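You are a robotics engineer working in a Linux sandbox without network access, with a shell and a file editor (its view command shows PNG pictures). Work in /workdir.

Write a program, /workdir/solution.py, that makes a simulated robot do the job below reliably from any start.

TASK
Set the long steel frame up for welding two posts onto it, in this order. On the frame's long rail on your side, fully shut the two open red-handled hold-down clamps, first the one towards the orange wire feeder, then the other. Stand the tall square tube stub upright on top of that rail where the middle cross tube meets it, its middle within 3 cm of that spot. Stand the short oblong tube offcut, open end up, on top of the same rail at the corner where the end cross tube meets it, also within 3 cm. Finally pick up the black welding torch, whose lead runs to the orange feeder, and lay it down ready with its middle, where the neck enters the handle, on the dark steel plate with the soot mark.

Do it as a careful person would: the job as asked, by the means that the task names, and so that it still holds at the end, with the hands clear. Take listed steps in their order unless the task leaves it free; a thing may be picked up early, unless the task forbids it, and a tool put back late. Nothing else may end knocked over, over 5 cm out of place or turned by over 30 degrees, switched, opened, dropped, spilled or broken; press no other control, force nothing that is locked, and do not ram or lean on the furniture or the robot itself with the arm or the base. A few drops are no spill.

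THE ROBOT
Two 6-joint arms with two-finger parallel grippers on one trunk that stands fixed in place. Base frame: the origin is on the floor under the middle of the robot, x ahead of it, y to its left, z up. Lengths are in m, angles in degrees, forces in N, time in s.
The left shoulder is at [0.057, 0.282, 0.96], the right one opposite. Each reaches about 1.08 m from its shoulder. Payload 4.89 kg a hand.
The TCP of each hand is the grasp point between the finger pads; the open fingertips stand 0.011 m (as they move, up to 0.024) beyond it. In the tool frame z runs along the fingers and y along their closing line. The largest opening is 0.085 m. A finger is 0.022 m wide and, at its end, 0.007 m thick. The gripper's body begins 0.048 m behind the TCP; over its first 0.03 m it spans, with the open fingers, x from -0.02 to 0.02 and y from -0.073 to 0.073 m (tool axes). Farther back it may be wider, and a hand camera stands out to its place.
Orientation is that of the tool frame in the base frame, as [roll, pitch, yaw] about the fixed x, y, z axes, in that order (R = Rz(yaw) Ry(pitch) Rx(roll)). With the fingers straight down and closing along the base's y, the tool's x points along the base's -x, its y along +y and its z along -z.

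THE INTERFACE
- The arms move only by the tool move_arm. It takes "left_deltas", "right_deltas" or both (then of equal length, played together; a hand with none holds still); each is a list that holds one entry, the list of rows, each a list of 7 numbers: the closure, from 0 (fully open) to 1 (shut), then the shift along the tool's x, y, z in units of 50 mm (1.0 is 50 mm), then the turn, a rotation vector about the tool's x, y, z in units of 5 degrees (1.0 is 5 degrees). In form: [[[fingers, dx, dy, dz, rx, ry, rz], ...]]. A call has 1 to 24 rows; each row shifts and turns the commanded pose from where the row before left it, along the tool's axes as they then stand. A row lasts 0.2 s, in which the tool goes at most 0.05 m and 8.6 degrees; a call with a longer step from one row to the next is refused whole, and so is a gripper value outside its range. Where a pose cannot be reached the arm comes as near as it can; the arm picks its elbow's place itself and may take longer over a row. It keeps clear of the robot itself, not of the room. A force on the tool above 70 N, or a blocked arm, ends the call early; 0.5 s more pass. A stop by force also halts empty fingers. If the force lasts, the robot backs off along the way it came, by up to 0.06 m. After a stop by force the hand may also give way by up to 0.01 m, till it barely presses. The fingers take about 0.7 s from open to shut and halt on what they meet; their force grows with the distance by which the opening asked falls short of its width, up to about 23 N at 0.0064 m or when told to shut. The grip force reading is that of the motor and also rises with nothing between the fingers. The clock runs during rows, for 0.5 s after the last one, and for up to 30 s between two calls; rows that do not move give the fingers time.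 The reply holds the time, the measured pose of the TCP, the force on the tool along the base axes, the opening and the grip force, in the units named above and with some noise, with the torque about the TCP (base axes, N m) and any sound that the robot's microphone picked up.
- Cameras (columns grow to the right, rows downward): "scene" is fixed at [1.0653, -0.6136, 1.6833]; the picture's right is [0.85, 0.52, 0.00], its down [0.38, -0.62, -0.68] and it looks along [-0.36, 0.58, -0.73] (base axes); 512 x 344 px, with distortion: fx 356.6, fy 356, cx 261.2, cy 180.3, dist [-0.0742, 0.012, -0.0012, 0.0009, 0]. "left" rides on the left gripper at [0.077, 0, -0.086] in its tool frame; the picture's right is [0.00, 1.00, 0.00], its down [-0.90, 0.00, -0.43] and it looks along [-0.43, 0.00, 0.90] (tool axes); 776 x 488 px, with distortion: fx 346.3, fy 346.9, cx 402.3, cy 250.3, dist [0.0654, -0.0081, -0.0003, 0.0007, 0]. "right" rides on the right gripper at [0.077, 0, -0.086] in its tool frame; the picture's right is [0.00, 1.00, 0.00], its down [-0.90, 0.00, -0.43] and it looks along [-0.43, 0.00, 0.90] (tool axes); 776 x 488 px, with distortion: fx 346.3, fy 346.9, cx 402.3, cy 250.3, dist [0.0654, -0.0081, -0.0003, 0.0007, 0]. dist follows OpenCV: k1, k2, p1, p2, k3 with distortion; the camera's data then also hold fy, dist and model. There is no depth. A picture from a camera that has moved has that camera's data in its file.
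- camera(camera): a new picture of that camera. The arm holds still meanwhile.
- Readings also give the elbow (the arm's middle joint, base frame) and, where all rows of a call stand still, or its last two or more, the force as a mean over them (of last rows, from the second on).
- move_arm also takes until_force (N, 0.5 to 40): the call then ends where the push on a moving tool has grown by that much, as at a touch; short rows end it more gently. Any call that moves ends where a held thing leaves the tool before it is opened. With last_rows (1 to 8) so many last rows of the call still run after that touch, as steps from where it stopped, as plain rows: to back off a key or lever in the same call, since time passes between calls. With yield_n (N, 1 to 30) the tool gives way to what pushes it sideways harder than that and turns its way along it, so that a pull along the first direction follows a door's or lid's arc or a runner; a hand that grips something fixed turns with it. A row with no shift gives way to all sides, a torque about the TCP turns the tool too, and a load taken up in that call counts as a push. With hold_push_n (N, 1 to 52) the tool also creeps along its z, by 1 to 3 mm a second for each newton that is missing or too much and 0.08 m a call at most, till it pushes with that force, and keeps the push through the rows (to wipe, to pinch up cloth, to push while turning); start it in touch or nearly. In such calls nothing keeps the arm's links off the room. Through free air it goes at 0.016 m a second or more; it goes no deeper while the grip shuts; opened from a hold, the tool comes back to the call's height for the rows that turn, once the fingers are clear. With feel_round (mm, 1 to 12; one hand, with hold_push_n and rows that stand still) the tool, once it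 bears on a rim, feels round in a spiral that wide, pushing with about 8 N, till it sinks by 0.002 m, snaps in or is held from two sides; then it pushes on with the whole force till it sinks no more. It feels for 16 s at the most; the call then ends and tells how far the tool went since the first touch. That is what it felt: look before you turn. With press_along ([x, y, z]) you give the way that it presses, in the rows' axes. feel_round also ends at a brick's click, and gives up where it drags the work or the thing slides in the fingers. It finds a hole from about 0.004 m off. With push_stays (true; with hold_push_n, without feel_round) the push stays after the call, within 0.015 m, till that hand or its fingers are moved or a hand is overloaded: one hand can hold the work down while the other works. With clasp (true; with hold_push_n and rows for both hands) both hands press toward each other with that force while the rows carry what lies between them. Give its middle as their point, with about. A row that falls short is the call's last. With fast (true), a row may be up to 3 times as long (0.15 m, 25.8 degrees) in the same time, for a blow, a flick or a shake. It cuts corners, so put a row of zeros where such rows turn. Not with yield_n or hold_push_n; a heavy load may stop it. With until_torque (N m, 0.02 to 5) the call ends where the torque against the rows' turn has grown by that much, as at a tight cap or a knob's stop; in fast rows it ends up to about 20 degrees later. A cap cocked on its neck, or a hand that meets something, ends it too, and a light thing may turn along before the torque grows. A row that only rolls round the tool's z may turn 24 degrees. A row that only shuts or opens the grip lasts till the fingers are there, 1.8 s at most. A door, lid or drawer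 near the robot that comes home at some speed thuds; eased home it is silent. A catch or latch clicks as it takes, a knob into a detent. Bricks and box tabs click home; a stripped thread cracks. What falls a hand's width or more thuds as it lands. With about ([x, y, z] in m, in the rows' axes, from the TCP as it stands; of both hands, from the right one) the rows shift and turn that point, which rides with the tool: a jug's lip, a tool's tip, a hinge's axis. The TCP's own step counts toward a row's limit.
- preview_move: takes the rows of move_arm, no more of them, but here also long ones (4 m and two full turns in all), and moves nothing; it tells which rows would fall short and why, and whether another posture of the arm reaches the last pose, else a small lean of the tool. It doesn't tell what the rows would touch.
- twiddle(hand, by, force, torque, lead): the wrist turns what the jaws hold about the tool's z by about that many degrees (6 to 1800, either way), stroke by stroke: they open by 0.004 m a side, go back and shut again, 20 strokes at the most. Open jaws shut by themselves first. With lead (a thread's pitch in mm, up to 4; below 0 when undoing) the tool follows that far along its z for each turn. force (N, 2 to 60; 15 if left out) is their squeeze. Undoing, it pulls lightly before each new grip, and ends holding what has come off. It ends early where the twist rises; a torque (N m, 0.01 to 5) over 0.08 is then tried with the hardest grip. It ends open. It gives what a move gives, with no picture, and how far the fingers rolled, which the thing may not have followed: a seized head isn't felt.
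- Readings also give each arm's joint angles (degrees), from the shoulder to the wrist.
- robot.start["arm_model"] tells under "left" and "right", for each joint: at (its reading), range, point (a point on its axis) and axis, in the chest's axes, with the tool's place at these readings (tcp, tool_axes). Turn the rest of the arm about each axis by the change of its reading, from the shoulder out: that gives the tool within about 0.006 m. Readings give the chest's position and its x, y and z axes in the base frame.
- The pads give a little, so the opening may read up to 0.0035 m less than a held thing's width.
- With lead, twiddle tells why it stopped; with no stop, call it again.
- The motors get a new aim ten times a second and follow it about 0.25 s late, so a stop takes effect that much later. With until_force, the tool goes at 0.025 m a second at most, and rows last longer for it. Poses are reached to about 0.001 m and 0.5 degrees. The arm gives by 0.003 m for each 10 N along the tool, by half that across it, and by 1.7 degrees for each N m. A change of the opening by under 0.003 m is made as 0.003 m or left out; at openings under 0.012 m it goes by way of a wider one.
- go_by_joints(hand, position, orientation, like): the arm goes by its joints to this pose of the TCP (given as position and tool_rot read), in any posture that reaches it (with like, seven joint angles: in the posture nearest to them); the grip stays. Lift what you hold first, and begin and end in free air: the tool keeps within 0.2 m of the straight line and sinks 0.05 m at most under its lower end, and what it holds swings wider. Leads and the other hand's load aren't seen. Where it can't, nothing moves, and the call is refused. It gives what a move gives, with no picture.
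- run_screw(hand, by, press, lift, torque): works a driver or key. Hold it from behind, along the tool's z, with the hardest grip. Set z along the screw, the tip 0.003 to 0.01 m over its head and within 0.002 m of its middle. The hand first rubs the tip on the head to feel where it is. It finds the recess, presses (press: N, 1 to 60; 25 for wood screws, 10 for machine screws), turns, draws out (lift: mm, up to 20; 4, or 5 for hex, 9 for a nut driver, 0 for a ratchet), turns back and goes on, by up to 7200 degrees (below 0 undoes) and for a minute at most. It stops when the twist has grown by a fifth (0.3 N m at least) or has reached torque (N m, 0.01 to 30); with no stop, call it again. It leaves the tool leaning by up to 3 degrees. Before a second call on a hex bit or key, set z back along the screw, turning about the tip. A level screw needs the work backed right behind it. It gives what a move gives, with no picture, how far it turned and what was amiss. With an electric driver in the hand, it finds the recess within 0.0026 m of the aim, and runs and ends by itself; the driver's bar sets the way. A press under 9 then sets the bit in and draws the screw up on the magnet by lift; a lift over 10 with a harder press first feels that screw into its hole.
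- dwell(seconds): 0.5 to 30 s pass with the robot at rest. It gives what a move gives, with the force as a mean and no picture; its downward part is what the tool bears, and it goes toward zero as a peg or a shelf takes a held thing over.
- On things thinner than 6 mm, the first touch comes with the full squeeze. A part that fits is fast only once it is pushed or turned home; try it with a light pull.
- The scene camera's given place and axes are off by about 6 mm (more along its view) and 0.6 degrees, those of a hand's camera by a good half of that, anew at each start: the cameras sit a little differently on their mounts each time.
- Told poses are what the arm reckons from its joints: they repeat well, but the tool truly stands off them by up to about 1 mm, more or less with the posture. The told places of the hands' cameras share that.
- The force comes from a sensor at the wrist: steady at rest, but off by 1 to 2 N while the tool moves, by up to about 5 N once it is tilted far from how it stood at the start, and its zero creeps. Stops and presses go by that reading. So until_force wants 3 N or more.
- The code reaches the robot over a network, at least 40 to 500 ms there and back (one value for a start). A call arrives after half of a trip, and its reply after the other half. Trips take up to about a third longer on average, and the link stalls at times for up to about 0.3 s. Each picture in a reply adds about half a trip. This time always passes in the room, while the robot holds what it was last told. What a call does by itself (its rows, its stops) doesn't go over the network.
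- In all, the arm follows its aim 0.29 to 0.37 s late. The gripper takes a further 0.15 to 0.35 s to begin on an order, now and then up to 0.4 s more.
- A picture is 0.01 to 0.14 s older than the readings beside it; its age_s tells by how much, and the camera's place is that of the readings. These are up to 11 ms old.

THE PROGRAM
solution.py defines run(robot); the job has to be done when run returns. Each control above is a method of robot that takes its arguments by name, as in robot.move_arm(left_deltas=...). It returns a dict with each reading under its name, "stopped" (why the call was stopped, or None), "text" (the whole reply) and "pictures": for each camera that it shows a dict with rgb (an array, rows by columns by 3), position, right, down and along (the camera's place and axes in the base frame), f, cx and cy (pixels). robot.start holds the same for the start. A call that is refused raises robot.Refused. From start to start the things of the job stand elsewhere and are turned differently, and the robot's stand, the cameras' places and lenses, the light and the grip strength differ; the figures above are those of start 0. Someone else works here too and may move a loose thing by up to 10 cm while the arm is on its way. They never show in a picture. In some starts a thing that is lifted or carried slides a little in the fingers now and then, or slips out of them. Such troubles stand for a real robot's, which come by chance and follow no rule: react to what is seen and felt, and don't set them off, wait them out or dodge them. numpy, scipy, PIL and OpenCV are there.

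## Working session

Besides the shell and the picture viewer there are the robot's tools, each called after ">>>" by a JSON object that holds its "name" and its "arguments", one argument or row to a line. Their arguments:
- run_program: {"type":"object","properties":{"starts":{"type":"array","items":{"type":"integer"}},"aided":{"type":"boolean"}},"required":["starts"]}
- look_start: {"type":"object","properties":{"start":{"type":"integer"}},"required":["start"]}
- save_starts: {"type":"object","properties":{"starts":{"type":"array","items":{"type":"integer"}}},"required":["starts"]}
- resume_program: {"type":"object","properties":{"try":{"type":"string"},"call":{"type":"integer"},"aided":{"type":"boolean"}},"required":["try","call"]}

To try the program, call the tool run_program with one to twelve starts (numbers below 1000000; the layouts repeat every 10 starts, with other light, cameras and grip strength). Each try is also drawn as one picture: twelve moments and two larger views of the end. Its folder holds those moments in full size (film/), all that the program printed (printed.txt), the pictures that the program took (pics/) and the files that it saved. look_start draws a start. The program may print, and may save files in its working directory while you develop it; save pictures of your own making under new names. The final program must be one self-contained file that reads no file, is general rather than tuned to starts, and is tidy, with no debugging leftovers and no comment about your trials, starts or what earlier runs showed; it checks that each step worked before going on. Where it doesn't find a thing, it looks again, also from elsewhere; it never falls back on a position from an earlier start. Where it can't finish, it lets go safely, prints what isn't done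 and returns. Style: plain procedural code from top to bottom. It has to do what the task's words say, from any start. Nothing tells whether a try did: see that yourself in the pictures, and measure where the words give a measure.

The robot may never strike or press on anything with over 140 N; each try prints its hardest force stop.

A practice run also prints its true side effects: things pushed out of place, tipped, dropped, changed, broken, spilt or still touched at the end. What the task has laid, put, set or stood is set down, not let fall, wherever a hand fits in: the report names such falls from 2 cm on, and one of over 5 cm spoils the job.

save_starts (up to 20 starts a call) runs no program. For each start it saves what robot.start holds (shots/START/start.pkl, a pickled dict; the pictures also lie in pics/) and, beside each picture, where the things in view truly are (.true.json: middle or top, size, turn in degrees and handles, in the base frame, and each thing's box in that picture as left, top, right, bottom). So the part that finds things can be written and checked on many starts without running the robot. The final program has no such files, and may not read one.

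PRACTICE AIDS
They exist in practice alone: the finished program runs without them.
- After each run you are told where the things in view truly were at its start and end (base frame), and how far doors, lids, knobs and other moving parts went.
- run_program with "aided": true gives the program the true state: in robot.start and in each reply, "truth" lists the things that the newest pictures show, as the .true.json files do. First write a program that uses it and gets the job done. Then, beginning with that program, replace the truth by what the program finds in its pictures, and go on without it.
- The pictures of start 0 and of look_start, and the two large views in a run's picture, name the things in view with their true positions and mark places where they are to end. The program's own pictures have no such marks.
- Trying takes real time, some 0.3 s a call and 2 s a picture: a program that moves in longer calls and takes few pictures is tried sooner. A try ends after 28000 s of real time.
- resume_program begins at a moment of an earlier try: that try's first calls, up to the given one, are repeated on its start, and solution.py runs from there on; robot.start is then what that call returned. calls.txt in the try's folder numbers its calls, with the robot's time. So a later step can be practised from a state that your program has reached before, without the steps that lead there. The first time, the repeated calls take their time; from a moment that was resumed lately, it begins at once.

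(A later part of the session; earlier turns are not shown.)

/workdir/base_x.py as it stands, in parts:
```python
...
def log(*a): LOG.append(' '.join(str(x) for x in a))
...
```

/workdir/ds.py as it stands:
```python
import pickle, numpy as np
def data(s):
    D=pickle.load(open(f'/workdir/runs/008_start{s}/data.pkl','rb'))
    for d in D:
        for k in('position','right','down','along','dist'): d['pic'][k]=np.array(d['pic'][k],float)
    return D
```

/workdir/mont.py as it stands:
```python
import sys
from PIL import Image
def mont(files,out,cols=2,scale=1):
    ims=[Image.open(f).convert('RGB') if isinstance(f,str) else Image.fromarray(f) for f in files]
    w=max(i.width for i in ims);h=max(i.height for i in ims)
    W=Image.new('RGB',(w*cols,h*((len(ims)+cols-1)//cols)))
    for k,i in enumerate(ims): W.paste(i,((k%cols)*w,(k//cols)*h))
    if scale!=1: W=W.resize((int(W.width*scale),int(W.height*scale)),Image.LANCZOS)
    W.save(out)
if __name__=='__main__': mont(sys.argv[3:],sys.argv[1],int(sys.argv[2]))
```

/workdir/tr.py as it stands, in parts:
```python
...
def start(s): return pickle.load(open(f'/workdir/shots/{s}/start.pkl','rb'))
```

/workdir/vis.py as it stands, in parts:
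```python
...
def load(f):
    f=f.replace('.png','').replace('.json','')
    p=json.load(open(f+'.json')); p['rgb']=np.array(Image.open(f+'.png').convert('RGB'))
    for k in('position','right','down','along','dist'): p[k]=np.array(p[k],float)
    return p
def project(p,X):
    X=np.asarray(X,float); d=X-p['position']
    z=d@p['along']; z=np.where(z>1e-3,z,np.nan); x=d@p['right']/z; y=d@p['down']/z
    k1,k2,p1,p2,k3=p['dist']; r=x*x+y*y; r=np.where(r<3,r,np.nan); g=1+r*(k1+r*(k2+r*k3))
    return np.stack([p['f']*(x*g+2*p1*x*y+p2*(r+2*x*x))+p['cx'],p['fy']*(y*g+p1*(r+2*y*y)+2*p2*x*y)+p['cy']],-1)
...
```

View /workdir/v/a.png

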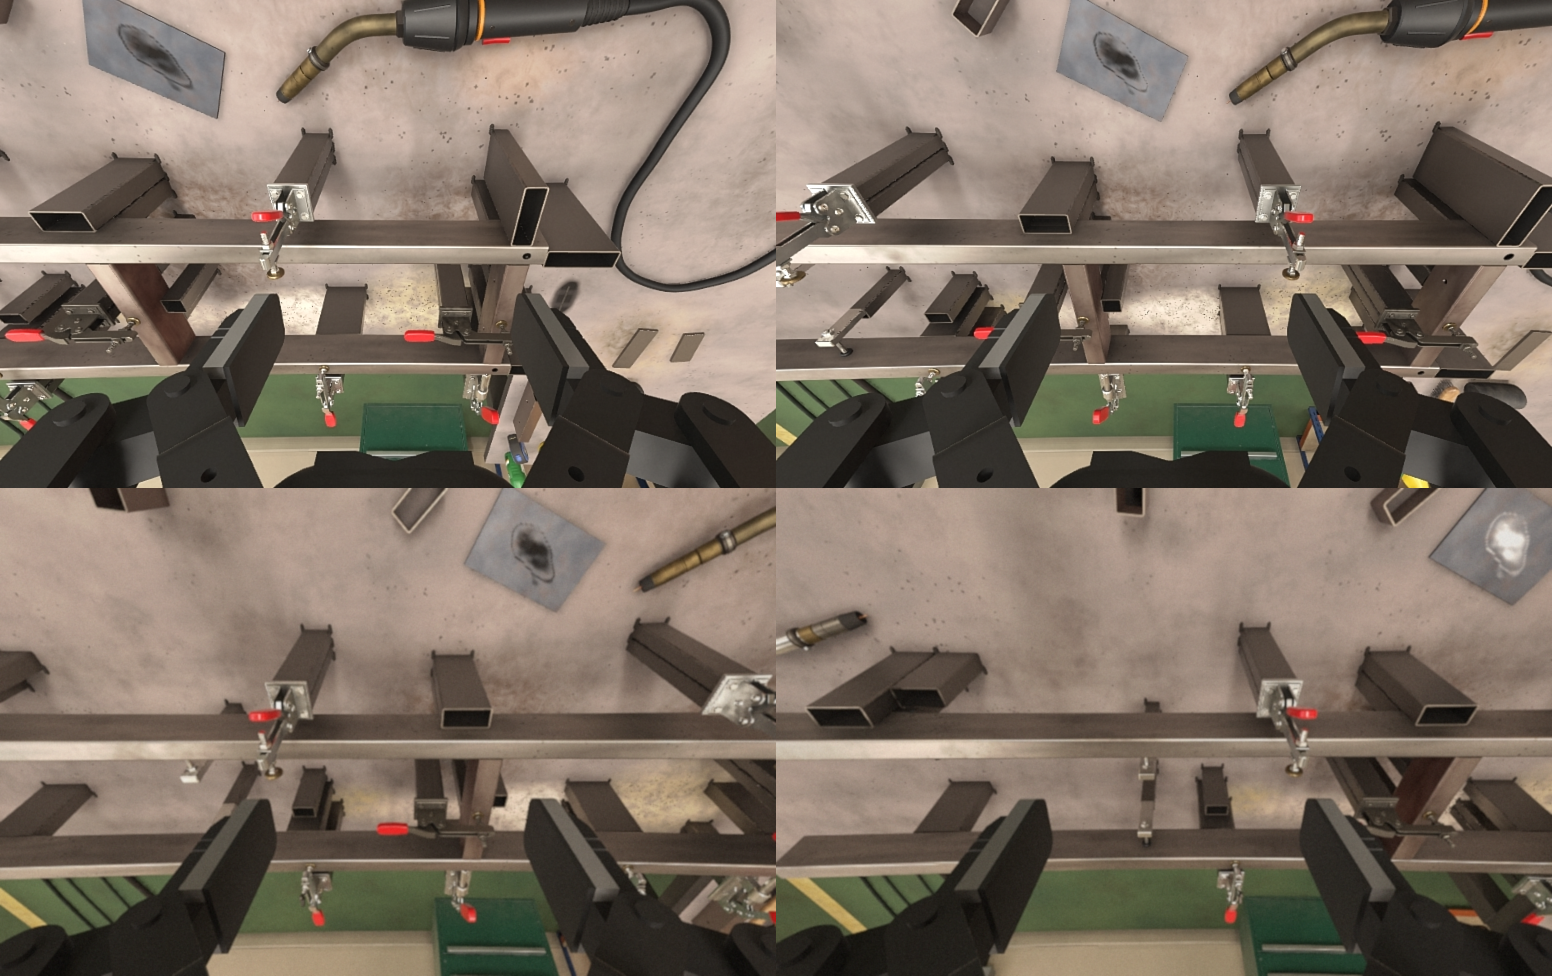

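```bash
cd /workdir; python -c "
from ds import *; from mont import mont; from vis import *
import cv2
out=[]
for s in (21,22,26,27,28,29):
    D=data(s); print(s,[ (round(d['pic']['f'],1),round(d['pic']['cx'],1),round(d['pic']['cy'],1)) for d in D[1:3]])
    for tag in ('up','down0','down1'):
        for name in ('square tube stub','tube offcut'):
            V=[d for d in D if d['tag']==tag and name in d['truth']]
            if not V: continue
            c=np.array(V[-1]['truth'][name]['centre'])
            V.sort(key=lambda d: np.nan_to_num(np.linalg.norm(project(d['pic'],c)-[388,200]),nan=1e9))
            p=V[0]['pic']; uv=np.nan_to_num(project(p,c))
            im=cv2.getRectSubPix(p['rgb'],(130,130),(float(uv[0]),float(uv[1])))
            out.append(cv2.resize(im,None,fx=2,fy=2,interpolation=cv2.INTER_CUBIC))
mont(out,'v/a.png',6)
"
```

```text
21 [(346.3, 402.3, 250.3), (346.3, 402.3, 250.3)]
22 [(346.3, 402.3, 250.3), (346.3, 402.3, 250.3)]
26 [(346.3, 402.3, 250.3), (346.3, 402.3, 250.3)]
27 [(346.3, 402.3, 250.3), (346.3, 402.3, 250.3)]
28 [(346.3, 402.3, 250.3), (346.3, 402.3, 250.3)]
29 [(346.3, 402.3, 250.3), (346.3, 402.3, 250.3)]
```

View /workdir/v/a.png

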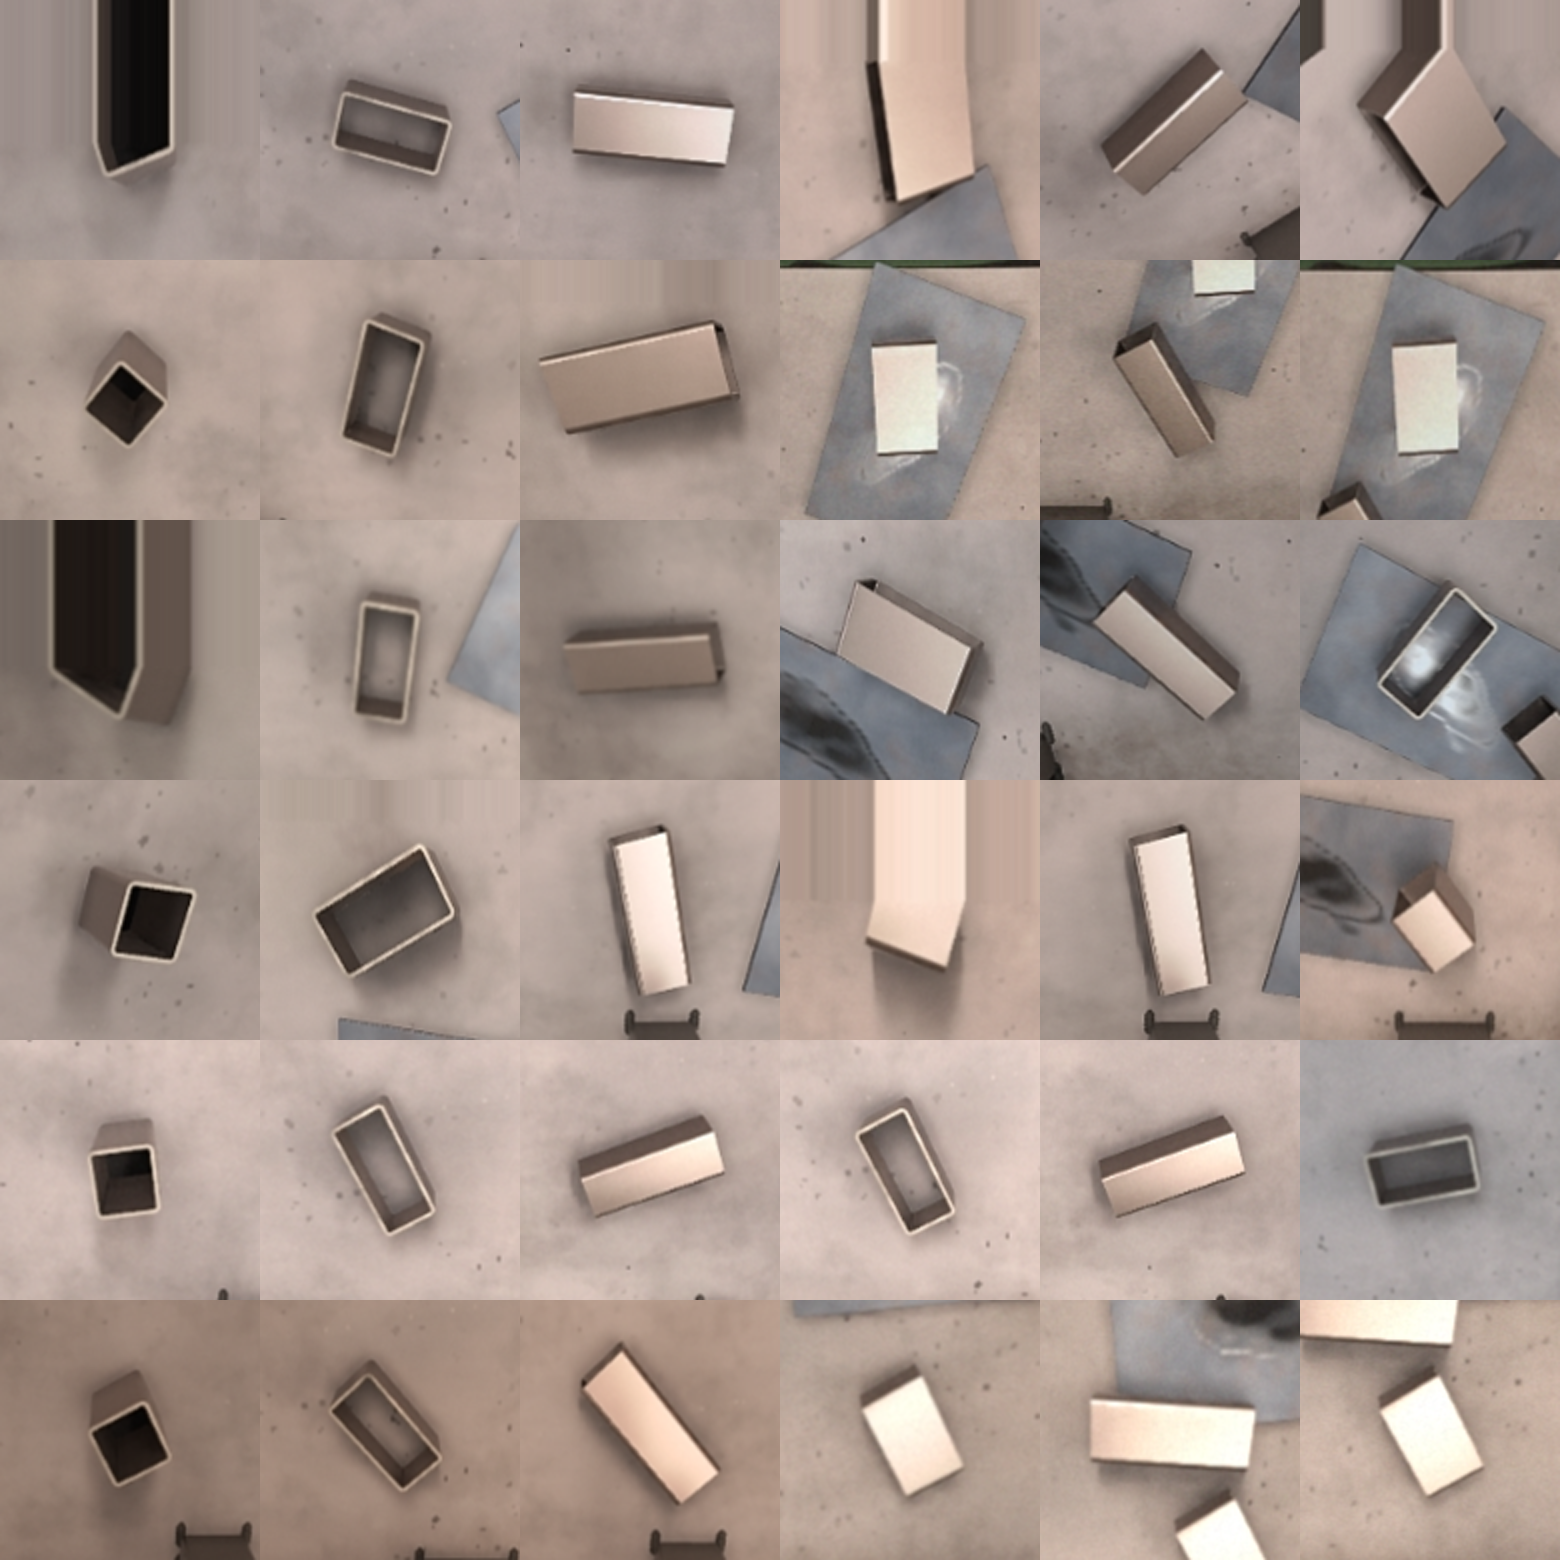

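```bash
cd /workdir; grep -h -i "heard\|click" runs/00[3-7]*/printed.txt | sed 's/.*stop/stop/' | sort | uniq -c | sort -rn | head; python -c "
from ds import *; from mont import mont; from vis import *; from tr import *; from kin import *
import cv2
st=start(0)
for h in ('left','right'):
    m=st['arm_model'][h]
    for k in m: print(h,k,np.round(np.array(m[k]),4).tolist())
D=data(21); d=D[0]; print(d['pose'],d['width'])
out=[]
for s,i in ((21,4),(23,8)):
    d=data(s)[i]; p=d['pic']; P,R=d['pose']
    im=cv2.resize(p['rgb'],None,fx=2,fy=2,interpolation=cv2.INTER_CUBIC); im=(255*(im/255.)**0.6).astype(np.uint8)
    def box(lo,hi,c):
        C=np.array([[x,y,z] for x in(lo[0],hi[0]) for y in(lo[1],hi[1]) for z in(lo[2],hi[2])])
        for a in range(8):
            for b in range(a):
                if bin(a^b).count('1')==1:
                    L=np.linspace(C[a],C[b],8); uv=project(p,L@R.T+P)*2+0.5
                    uv=uv[np.isfinite(uv[:,0])]
                    cv2.polylines(im,[uv.round().astype(np.int32)],False,c,1)
    for sg in(1,-1):
        box((-0.011,sg*0.0425,-0.0265),(0.011,sg*0.0495,0.011),(0,255,0))
    box((-0.02,-0.073,-0.078),(0.02,0.073,-0.048),(255,0,0))
    out.append(im[500:])
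mont(out,'v/a.png',1)
"
```

```text
      1 stopped in row 24 (right hand): the held thing left the tool; the commanded pose is now the measured one ['heard: thud']
      1 stopped in row 13 (left hand): the held thing left the tool; the commanded pose is now the measured one ['heard: thud']
left at [1.18, 0.0, 0.0, 86.16, 86.19, 89.77, 1.55]
left range [[-170.0, 170.0], [-95.0, 112.0], [0.0, 0.0], [2.0, 164.0], [-66.0, 273.0], [-170.0, 170.0], [-175.0, 175.0]]
left point [[0.06, 0.42, 0.0], [0.0572, 0.282, 0.0], [0.0572, 0.282, 0.0], [0.0599, 0.413, 0.425], [0.4509, 0.4049, 0.4513], [0.4483, 0.278, 0.4513], [0.5483, 0.2755, 0.3513]]
left axis [[0.0, 0.0, -1.0], [0.0206, 0.9998, 0.0], [0.0, 0.0, 0.0], [0.0206, 0.9998, 0.0], [-0.0206, -0.9998, 0.0], [0.9998, -0.0206, 0.0005], [-0.0004, 0.004, 1.0]]Traceback (most recent call last):
    return bound(*args, **kwds)
numpy._core._exceptions._UFuncOutputCastingError: Cannot cast ufunc 'multiply' output from dtype('float64') to dtype('bool') with casting rule 'same_kind'

During handling of the above exception, another exception occurred:

Traceback (most recent call last):
  File "<string>", line 7, in <module>
    for k in m: print(h,k,np.round(np.array(m[k]),4).tolist())
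                          ~~~~~~~~^^^^^^^^^^^^^^^^^^
numpy._core._exceptions._UFuncOutputCastingError: Cannot cast ufunc 'multiply' output from dtype('float64') to dtype('bool') with casting rule 'same_kind'
```

View /workdir/v/a.png

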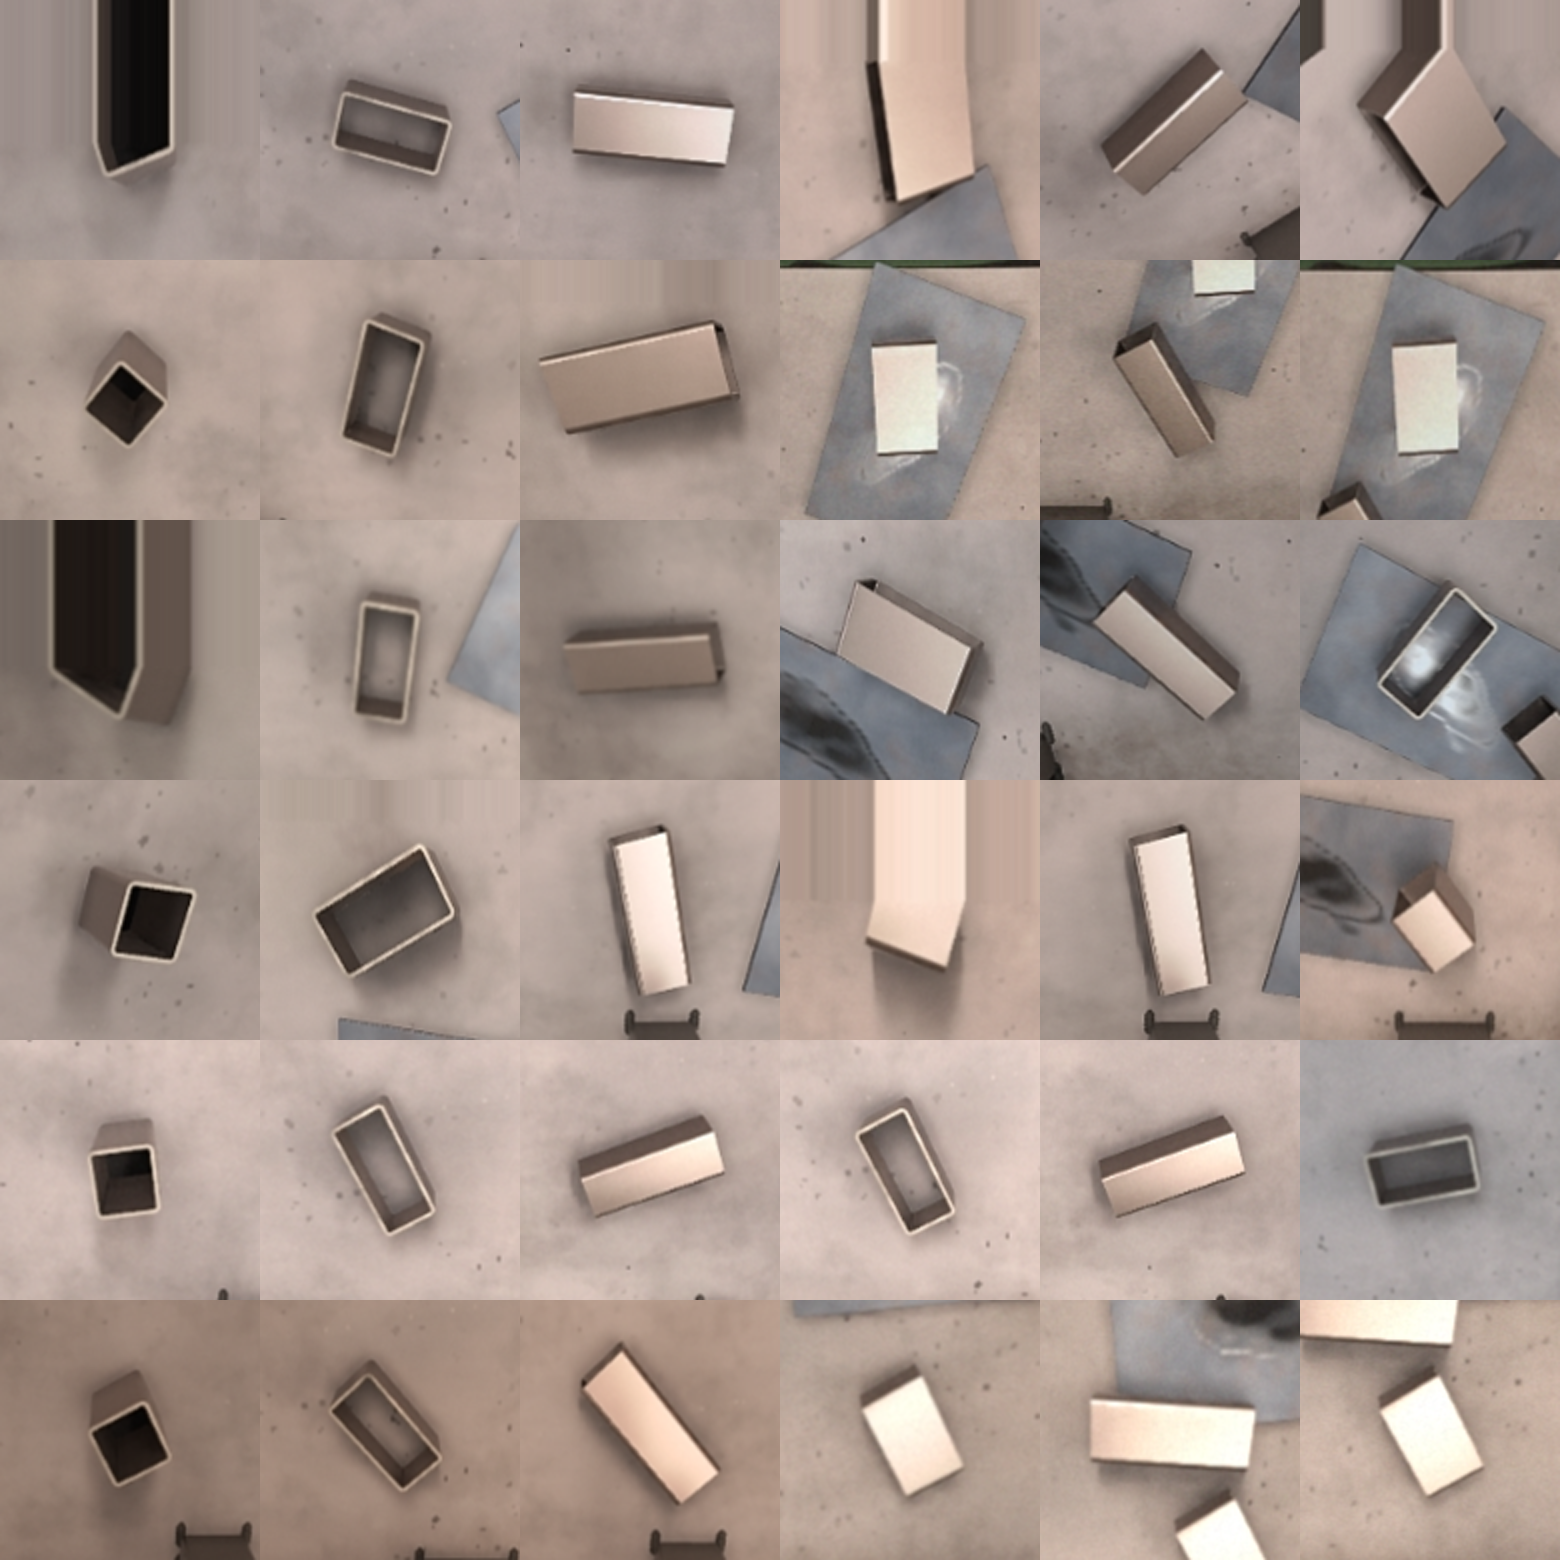

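```bash
cd /workdir; python -c "
from ds import *; from mont import mont; from vis import *; from tr import *; from kin import *
import cv2
st=start(0)
for h in ('left','right'):
    m=st['arm_model'][h]
    for k in m: 
        if h=='right' or k not in ('at','range','point','axis'): print(h,k,m[k])
D=data(21); d=D[0]; print(d['pose'],d['width'])
out=[]
for s,i in ((21,4),(23,8)):
    d=data(s)[i]; p=d['pic']; P,R=d['pose']
    im=cv2.resize(p['rgb'],None,fx=1.5,fy=1.5,interpolation=cv2.INTER_CUBIC); im=(255*(im/255.)**0.6).astype(np.uint8)
    def box(lo,hi,c):
        C=np.array([[x,y,z] for x in(lo[0],hi[0]) for y in(lo[1],hi[1]) for z in(lo[2],hi[2])])
        for a in range(8):
            for b in range(a):
                if bin(a^b).count('1')==1:
                    L=np.linspace(C[a],C[b],8); uv=project(p,L@R.T+P)*1.5+0.25
                    uv=uv[np.isfinite(uv[:,0])]
                    cv2.polylines(im,[uv.round().astype(np.int32)],False,c,1)
    for sg in(1,-1):
        box((-0.011,sg*0.0425,-0.0265),(0.011,sg*0.0495,0.011),(0,255,0))
    box((-0.02,-0.073,-0.078),(0.02,0.073,-0.048),(255,0,0))
    out.append(im[400:])
mont(out,'v/b.png',1)
"
```

```text
left slides [False, False, False, False, False, False, False]
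left tcp [0.5484, 0.2749, 0.2093]
left tool_axes [[-1.0, -0.0063, -0.0004], [-0.0063, 1.0, -0.004], [0.0004, -0.004, -1.0]]
right at [3.04, 1.05, 0.0, 79.67, 80.72, 90.01, 3.07]
right range [[-170.0, 170.0], [-95.0, 112.0], [0.0, 0.0], [2.0, 164.0], [-66.0, 273.0], [-170.0, 170.0], [-175.0, 175.0]]
right point [[0.06, -0.42, 0.0], [0.0527, -0.2822, 0.0], [0.0527, -0.2822, 0.0], [0.0674, -0.4126, 0.4249], [0.4537, -0.3921, 0.4881], [0.447, -0.2652, 0.4881], [0.5468, -0.2599, 0.3881]]
right axis [[0.0, 0.0, 1.0], [-0.0531, 0.9986, 0.0], [0.0, 0.0, 0.0], [-0.0531, 0.9986, 0.0], [0.0531, -0.9986, 0.0], [-0.9986, -0.0531, 0.0001], [-0.0001, -0.0002, -1.0]]
right slides [False, False, False, False, False, False, False]
right tcp [0.5468, -0.26, 0.2461]
right tool_axes [[-1.0, 0.0004, 0.0001], [0.0004, 1.0, -0.0002], [-0.0001, -0.0002, -1.0]]
(array([0.7195, 0.3207, 1.1997]), array([[-0.9785, -0.0007,  0.2062],
       [-0.0017,  1.    , -0.0049],
       [-0.2062, -0.0051, -0.9785]])) 0.0851
```

View /workdir/v/b.png

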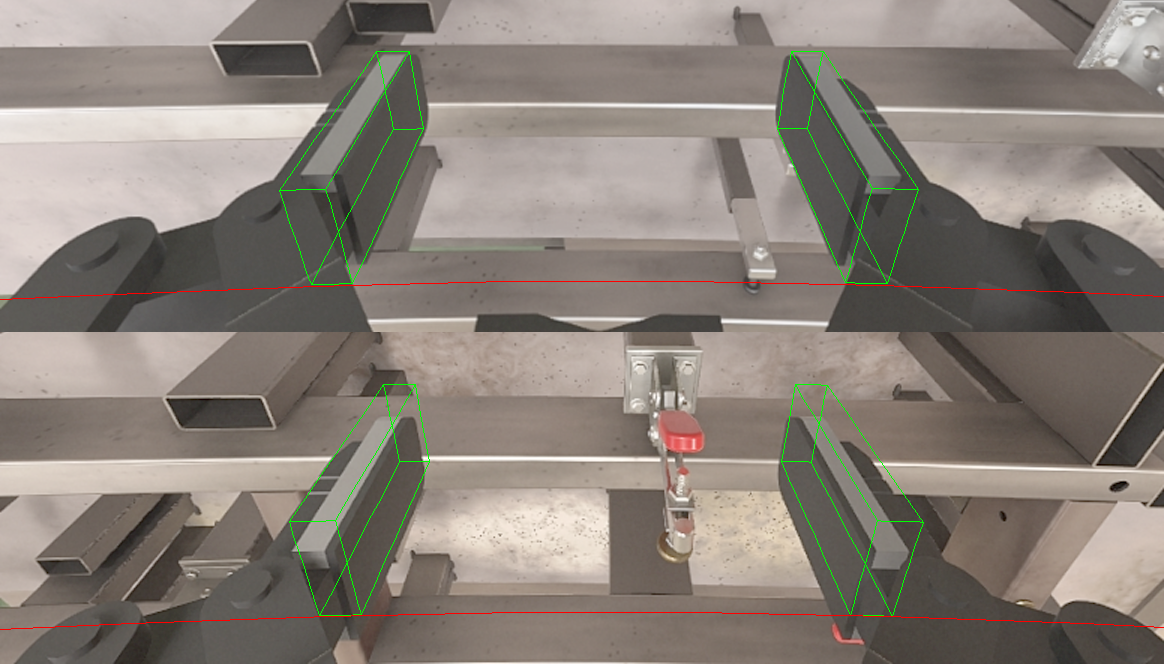

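```bash
cd /workdir; mkdir -p src; cat > src/p1_geometry.py <<'E'
# ---------------------------------------------------------------- geometry
# A pose is (x, y, z, heading, tilt): a turn about the vertical, then a tilt about its own y.
# A box is a pose followed by its three half sizes.

def turn(axis, degrees):
    angle = np.radians(degrees)
    i, j = (axis + 1) % 3, (axis + 2) % 3
    matrix = np.zeros(np.shape(angle) + (3, 3))
    matrix[..., axis, axis] = 1
    matrix[..., i, i] = matrix[..., j, j] = np.cos(angle)
    matrix[..., j, i], matrix[..., i, j] = np.sin(angle), -np.sin(angle)
    return matrix


def axes_of(pose):
    pose = np.asarray(pose, float)
    return turn(2, pose[..., 3]) @ turn(1, -pose[..., 4])


def to_world(pose, points):
    """Points given in the frame of a pose (or of each of many poses), in the base frame."""
    pose = np.asarray(pose, float)
    moved = np.atleast_2d(points) @ np.swapaxes(axes_of(pose), -1, -2) + pose[..., None, :3]
    return moved if np.ndim(points) > 1 else moved[..., 0, :]


def to_local(pose, points):
    pose = np.asarray(pose, float)
    moved = (np.atleast_2d(points) - pose[..., None, :3]) @ axes_of(pose)
    return moved if np.ndim(points) > 1 else moved[..., 0, :]


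def attached(pose, parts):
    """Poses or boxes given in the frame of a pose, in the base frame."""
    placed = np.array(parts, float)
    placed[..., :3] = to_world(pose, placed[..., :3])
    placed[..., 3:5] += pose[3:5]
    return placed


def shifted(pose, x=0.0, y=0.0, z=0.0):
    return np.asarray(pose, float) + [x, y, z, 0, 0]


def wrap(angle, period=360):
    return (angle + period / 2) % period - period / 2


def unit(vectors):
    return vectors / (np.linalg.norm(vectors, axis=-1, keepdims=True) + 1e-12)


def grid(*ranges):
    return np.stack(np.meshgrid(*ranges, indexing='ij'), -1).reshape(-1, len(ranges)).astype(float)


def spread(reach, step):
    return step * np.arange(-round(reach / step), round(reach / step) + 1)


def boxes_from(spans):
    """Upright boxes from rows of (x0, x1, y0, y1, z0, z1)."""
    spans = np.reshape(spans, (-1, 3, 2))
    return np.c_[spans.mean(2), np.zeros((len(spans), 2)), np.ptp(spans, axis=2) / 2]


def distance(boxes, points):
    """From each point to the nearest box; below zero inside one."""
    beyond = np.abs(to_local(boxes, np.reshape(points, (-1, 3)))) - boxes[:, None, 5:]
    each = np.linalg.norm(np.maximum(beyond, 0), axis=-1) + np.minimum(beyond.max(-1), 0)
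    return each.min(0).reshape(np.shape(points)[:-1])


def hidden(boxes, eye, points):
    """Which points lie behind one of the boxes, seen from the eye."""
    origin = to_local(boxes, eye[None])
    line = to_local(boxes, points) - origin + 1e-12
    one, other = (-boxes[:, None, 5:] - origin) / line, (boxes[:, None, 5:] - origin) / line
    enter, leave = np.minimum(one, other).max(-1), np.maximum(one, other).min(-1)
    return ((enter < leave) & (enter < 1) & (leave > 0)).any(0)


def lines(segments, spacing=0.004):
    """Points along the segments, each followed by its segment's direction."""
    rows = []
    for start, end in np.array(segments, float):
        count = max(2, round(np.linalg.norm(end - start) / spacing))
        share = (np.arange(count)[:, None] + 0.75) / (count + 0.5)
        rows.append(np.c_[start + share * (end - start), np.tile(unit(end - start), (count, 1))])
    return np.vstack(rows)


def rectangle(x0, x1, y0, y1, z):
    corners = [(x0, y0, z), (x1, y0, z), (x1, y1, z), (x0, y1, z)]
    return [(corners[k - 1], corners[k]) for k in range(4)]


E
cat > src/p2_pictures.py <<'E'
# ---------------------------------------------------------------- pictures

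def edge_field(rgb):
    """Per pixel, the direction across the edge as (cos, sin) of twice its angle, times its strength."""
    shade = np.log(cv2.GaussianBlur(rgb.astype(np.float32), (0, 0), 0.8) + 15)
    gx, gy = (cv2.Sobel(shade, cv2.CV_32F, 1 - k, k, scale=1 / 8) for k in (0, 1))
    power = (gx * gx + gy * gy).mean(2)
    field = np.dstack([(gx * gx - gy * gy).mean(2), (2 * gx * gy).mean(2)])
    return field / (power + FAINT_EDGE ** 2)[..., None]


def project(view, points):
    local = (points - view['eye']) @ view['axes'].T
    depth = np.maximum(local[..., 2], 1e-4)
    x, y = local[..., 0] / depth, local[..., 1] / depth
    k1, k2, p1, p2, k3 = view['dist']
    r = np.minimum(x * x + y * y, 3)
    gain = 1 + r * (k1 + r * (k2 + r * k3))
    distorted = np.stack([x * gain + 2 * p1 * x * y + p2 * (r + 2 * x * x),
                          y * gain + 2 * p2 * x * y + p1 * (r + 2 * y * y)], -1)
    return np.clip(distorted * view['focal'] + view['centre'], -5000, 5000)


def rays(view, pixels):
    plain = (np.reshape(pixels, (-1, 1, 2)) - view['centre']) / view['focal']
    flat = cv2.undistortPoints(plain, np.eye(3), view['dist']).reshape(-1, 2)
    return unit(np.c_[flat, np.ones(len(flat))] @ view['axes'])


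def in_picture(view, pixels):
    return ((pixels > 2) & (pixels < np.array(view['rgb'].shape[1::-1]) - 3)).all(-1)


def sample(image, pixels):
    return cv2.remap(image, pixels.astype(np.float32), None, cv2.INTER_LINEAR)


def edges_of(view, blur):
    if blur not in view['blurred']:
        view['blurred'][blur] = cv2.GaussianBlur(view['edges'], (0, 0), blur)
    return view['blurred'][blur]


def seen_edges(views, model, pose, others):
    """Per view, the model's edge points that can be seen, and the weight of each."""
    seen = []
    for view in views:
        edges = model['edges'](to_local(pose, view['eye']))
        points = to_world(pose, edges[:, :3])
        screens = np.vstack([attached(pose, model['solid']), view['hand'], others])
        edges = edges[in_picture(view, project(view, points)) & ~hidden(screens, view['eye'], points)]
        sight = unit(edges[:, :3] - to_local(pose, view['eye']))
        if len(edges) > 8:
            seen.append((view, edges, np.linalg.norm(np.cross(sight, edges[:, 3:]), axis=1)))
    return seen


def agreement(seen, poses, blur):
    """Per pose, how well the pictures' edges agree with the model's: 1 at best, 0 by chance."""
    total, weight = np.zeros(len(poses)), 1e-9
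    for view, edges, weights in seen:
        for first in range(0, len(poses), 2000):
            some = poses[first:first + 2000]
            pixels = project(view, to_world(some, edges[:, :3]))
            along = unit(project(view, to_world(some, edges[:, :3] + 0.001 * edges[:, 3:])) - pixels)
            field = sample(edges_of(view, blur), pixels)
            dx, dy = along[..., 0], along[..., 1]
            match = field[..., 0] * (dy * dy - dx * dx) - field[..., 1] * 2 * dx * dy
            total[first:first + 2000] += match @ weights
        weight += weights.sum()
    return total / weight


def fit(views, model, pose, steps, others=NOTHING, blurs=(3, 2, 1, 1)):
    """Moves the model by ever finer steps to where it best agrees with the pictures.

    Returns its pose, that agreement, and how many of its edge points were seen."""
    pose = np.array(pose, float)
    moves = grid(*[(0, -step, step) if step else (0,) for step in steps])
    for blur in blurs:
        seen = seen_edges(views, model, pose, others)
        for _ in range(6):
            scores = agreement(seen, pose + moves, blur)
            pose += moves[scores.argmax()]
            if scores.argmax() == 0:
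                break
        moves = moves / 2
    return pose, scores.max(), sum(weights.sum() for _, _, weights in seen)


def wire_model(segments, solid=NOTHING, spacing=0.004):
    edges = lines(segments, spacing)
    return {'edges': lambda eye: edges, 'solid': solid}


E
cat > dev.py <<'E'
import numpy as np, cv2, glob
np.set_printoptions(precision=4,suppress=True,linewidth=170)
G={'np':np,'cv2':cv2,'NOTHING':np.zeros((0,8)),'FAINT_EDGE':0.02}
for f in sorted(glob.glob('/workdir/src/p*.py')): exec(compile(open(f).read(),f,'exec'),G)
globals().update(G)
from ds import data
from mont import mont
FL=np.diag([-1.,1,-1])
def rawview(p):
    return dict(eye=np.array(p['position'],float),axes=np.array([p['right'],p['down'],p['along']],float),focal=np.array([p['f'],p['fy']]),centre=np.array([p['cx'],p['cy']]),dist=np.array(p['dist'],float),rgb=p['rgb'],edges=edge_field(p['rgb']),blurred={},hand=np.zeros((0,8)))
def draw(view,pts,im=None,col=(0,255,0),k=1):
    if im is None: im=cv2.resize(view['rgb'],None,fx=k,fy=k,interpolation=cv2.INTER_CUBIC)
    for u in project(view,pts): cv2.circle(im,(int(round((u[0]+.5)*k-.5)),int(round((u[1]+.5)*k-.5))),0 if k<2 else 1,col,-1)
    return im
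E
cat > t_fing.py <<'E'
from dev import *
import pickle
cams=[]
for s in range(20,30):
    D=data(s)
    for h in('left','right'):
        V=[d for d in D if d['cam']==h and d['tag'] in('jig','up') and d['width']>0.084]
        P,R=V[0]['pose']; R=R@FL
        v=rawview(V[0]['pic'])
        v['edges']=np.mean([edge_field(d['pic']['rgb']) for d in V],0)
        v['rgb']=np.mean([d['pic']['rgb'] for d in V],0).astype(np.uint8)
        if s==20: print((v['eye']-P)@R, v['axes']@R)
        v['eye']=np.array([-0.077,0,0.086]); v['axes']=np.array([[0,1,0],[np.cos(np.radians(25.5)),0,np.sin(np.radians(25.5))],[np.sin(np.radians(25.5)),0,-np.cos(np.radians(25.5))]])
        cams.append(v)
pickle.dump(cams,open('v/cams.pkl','wb'))
v=cams[3]; im=cv2.resize((255*(v['rgb'][280:470,170:320]/255.)**0.6).astype(np.uint8),None,fx=4,fy=4,interpolation=cv2.INTER_CUBIC)
e=cv2.resize((np.linalg.norm(v['edges'][280:470,170:320],axis=2)*255).astype(np.uint8),None,fx=4,fy=4,interpolation=cv2.INTER_CUBIC)
mont([im,np.dstack([e]*3)],'v/b.png',2)
for d in D[:4]:
    P,R=d['pose']; R=R@FL; v=rawview(d['pic']); print((v['eye']-P)@R, (v['axes']@R)[2])
E
python t_fing.py
```

```text
[-0.0774  0.0003  0.0867] [[ 0.001   1.     -0.0004]
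 [ 0.9025 -0.0008  0.4307]
 [ 0.4307 -0.0008 -0.9025]]
[-0.0771  0.0002  0.0869] [[ 0.0013  1.     -0.0001]
 [ 0.9023 -0.0012  0.4311]
 [ 0.4311 -0.0006 -0.9023]]
[-0.077   0.0005  0.0868] [ 0.4295 -0.0001 -0.9031]
[-0.0769  0.0003  0.087 ] [ 0.4279  0.0001 -0.9038]
[-0.0778  0.0003  0.0863] [ 0.4308  0.0005 -0.9025]
[-0.0773  0.0008  0.0872] [ 0.4283 -0.003  -0.9036]
```

View /workdir/v/b.png

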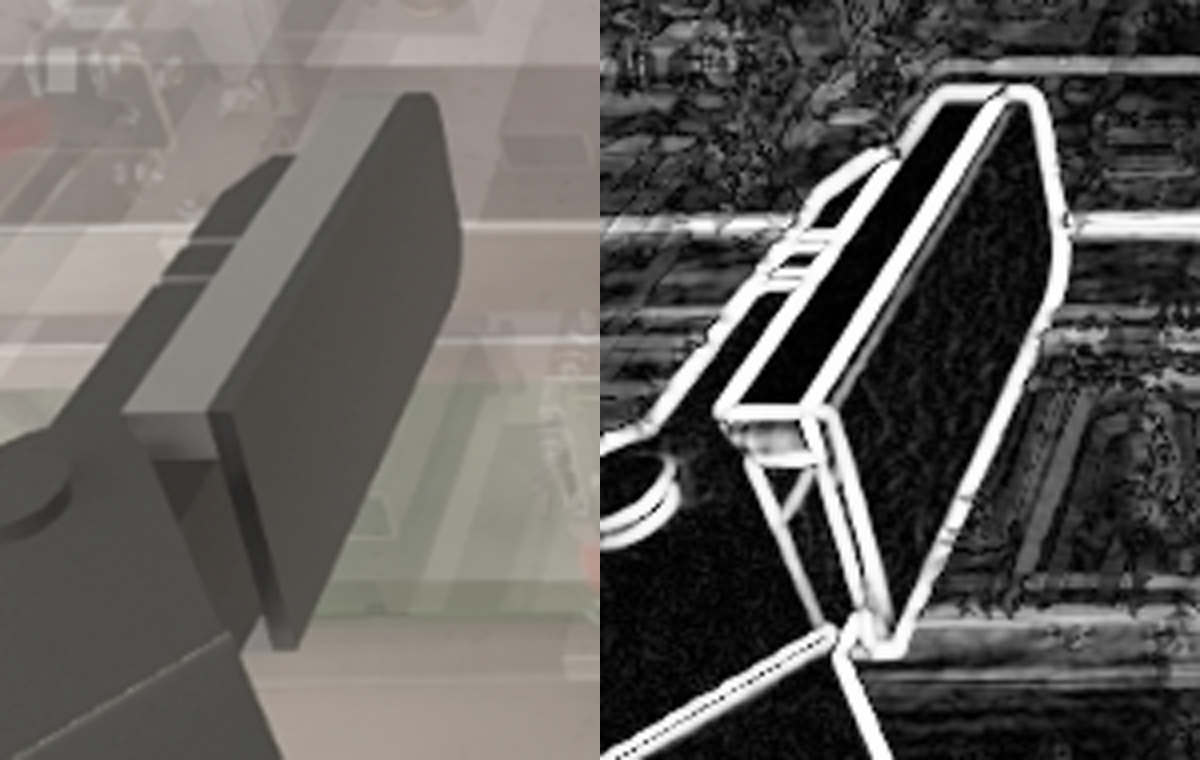

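```bash
cd /workdir; cat > t_fing2.py <<'E'
from dev import *
import pickle,time
cams=pickle.load(open('v/cams.pkl','rb'))
def pads(yg=0.0435,yo=0.049,zb=0.025,zt=-0.011,yi=0.0425,w=0.011):
    S=[]
    for s in(1,-1):
        S+=[((-w,s*yg,zt),(-w,s*yg,zb)),((-w,s*yo,zt),(-w,s*yo,zb)),((-w,s*yg,zt),(-w,s*yo,zt)),((-w,s*yg,zb),(-w,s*yo,zb)),
            ((-0.007,s*yi,zt),(0.007,s*yi,zt)),((w,s*yi,zt+0.005),(w,s*yi,zb))]
    return wire_model(S,spacing=0.0015)
def cal(v,m):
    T=grid(spread(0.012,0.001),spread(0.012,0.001),spread(0.012,0.002),[0],[0])
    sc=agreement(seen_edges([v],m,np.zeros(5),NOTHING),T,2)
    return fit([v],m,T[sc.argmax()],(0.001,0.001,0.001,0,0),blurs=(2,1,1,1))
par=dict(yg=0.0435,yo=0.049,zb=0.025)
t=time.time(); P=[cal(v,pads(**par)) for v in cams]; print(time.time()-t)
for it in range(3):
    for k in par:
        vals=par[k]+np.arange(-6,7)*0.00025
        sc=[np.mean([fit([v],pads(**{**par,k:x}),p[0],(0.0003,0.0003,0.0003,0,0),blurs=(1,1))[1] for v,p in zip(cams,P)]) for x in vals]
        par[k]=vals[np.argmax(sc)]
        P=[fit([v],pads(**par),p[0],(0.0005,0.0005,0.0005,0,0),blurs=(1,1,1)) for v,p in zip(cams,P)]
    print(par,max(sc))
P=[cal(v,pads(**par)) for v in cams]
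O=np.array([-p[0][:3] for p in P])*1000
print(np.c_[O,[p[1] for p in P]].round(2)); print(O.mean(0),O.std(0))
pickle.dump(O/1000,open('v/offs.pkl','wb'))
E
python t_fing2.py
```

```text
10.588039875030518
{'yg': np.float64(0.044), 'yo': np.float64(0.049), 'zb': np.float64(0.025750000000000002)} 0.7791881541911547
{'yg': np.float64(0.044), 'yo': np.float64(0.049), 'zb': np.float64(0.025750000000000002)} 0.7794701907637224
{'yg': np.float64(0.044), 'yo': np.float64(0.049), 'zb': np.float64(0.025750000000000002)} 0.7794701907637224
[[ 0.88  1.75  8.12  0.77]
 [ 1.75  0.88 -3.12  0.81]
 [ 2.5  -2.   -2.25  0.79]
 [-0.75  0.62  4.38  0.81]
 [-3.38  1.25  6.75  0.74]
 [ 2.5  -0.12 -4.63  0.78]
 [-5.5   0.62 -0.    0.78]
 [-1.   -5.25  2.38  0.81]
 [ 0.25  1.63  5.    0.74]
 [ 3.    2.25 -5.88  0.73]
 [ 2.62  3.12 -0.38  0.75]
 [ 2.12 -0.12 -6.12  0.81]
 [-0.62 -1.88 -1.13  0.78]
 [-4.12  2.12  4.12  0.8 ]
 [-0.5  -1.38  1.88  0.77]
 [ 0.5  -1.63 -1.38  0.78]
 [ 3.62 -0.62 -6.75  0.75]
 [ 3.5   0.75 -1.75  0.8 ]
 [ 0.12  2.25 -3.38  0.78]
 [ 2.38  1.13 -9.    0.8 ]]
[ 0.4938  0.2688 -0.6563] [2.4908 1.9188 4.6143]
```

```bash
cd /workdir; cat >> dev.py <<'E'
import pickle
OFFS=pickle.load(open('/workdir/v/offs.pkl','rb'))
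def pose5(P,R):
    F=R@FL; y=F[:,1]; h=np.degrees(np.arctan2(-y[0],y[1])); t=np.degrees(np.arctan2(F[2,0],F[2,2])); return np.r_[P,h,t]
def dview(s,d,corr=True):
    v=rawview(d['pic']); P,R=d['pose']
    if corr: v['eye']=v['eye']+R@FL@OFFS[(s-20)*2+(d['cam']=='right')]
    v['pose']=pose5(P,R)
    if 'hand_boxes' in G: v['hand']=attached(v['pose'],hand_boxes(d['width'])[:G['FINGER_PARTS']])
    return v
def plan(view,x0,x1,y0,y1,z,res=0.0005,lines_=True):
    X=grid(np.arange(x0,x1,res),np.arange(y0,y1,res),[z]).reshape(len(np.arange(x0,x1,res)),-1,3)
    im=cv2.remap(view['rgb'],project(view,X).astype(np.float32),None,cv2.INTER_CUBIC)
    if lines_:
        for x in np.arange(np.ceil(x0*50-1e-6)/50,x1,0.02):
            r=int(round((x-x0)/res)); im[r,::4]=(0,255,255); cv2.putText(im,'%.2f'%x,(0,r-1),0,0.35,(255,255,0),1)
        for y in np.arange(np.ceil(y0*50-1e-6)/50,y1,0.02):
            r=min(int(round((y-y0)/res)),im.shape[1]-1); im[::4,r]=(0,255,255); cv2.putText(im,'%.2f'%y,(r+1,10),0,0.33,(255,255,0),1)
    return im
E
cat > t.py <<'E'
from dev import *
D=data(20); V=[dview(20,d) for d in D[:10]]
for v in V: print(v['pose'])
ims=[plan(V[0],0.78,1.04,0.26,0.62,0.94),plan(V[1],0.78,1.04,-0.22,0.14,0.94),plan(V[9],0.70,0.96,0.26,0.62,0.76),plan(V[4],0.70,0.96,-0.88,-0.52,0.76)]
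mont(ims,'v/b.png',2)
E
python t.py
```

```text
[ 0.7201  0.3218  1.2002  0.2584 12.0001]
[ 0.7197  0.0812  1.2     0.2792 12.    ]
[ 0.7195 -0.1595  1.1996 -0.     11.7   ]
[ 0.7197 -0.3997  1.2005  0.0412 11.9001]
[ 0.7341 -0.5796  1.0906  0.108   4.6   ]
[ 0.7334 -0.3497  1.0902  0.1     4.8   ]
[ 0.7335 -0.1196  1.0901  0.1     4.8   ]
[ 0.7344 -0.0786  1.0903  0.2916  4.8   ]
[0.7351 0.1408 1.0902 0.2833 4.8   ]
[0.7343 0.381  1.0905 0.2744 4.9001]
```

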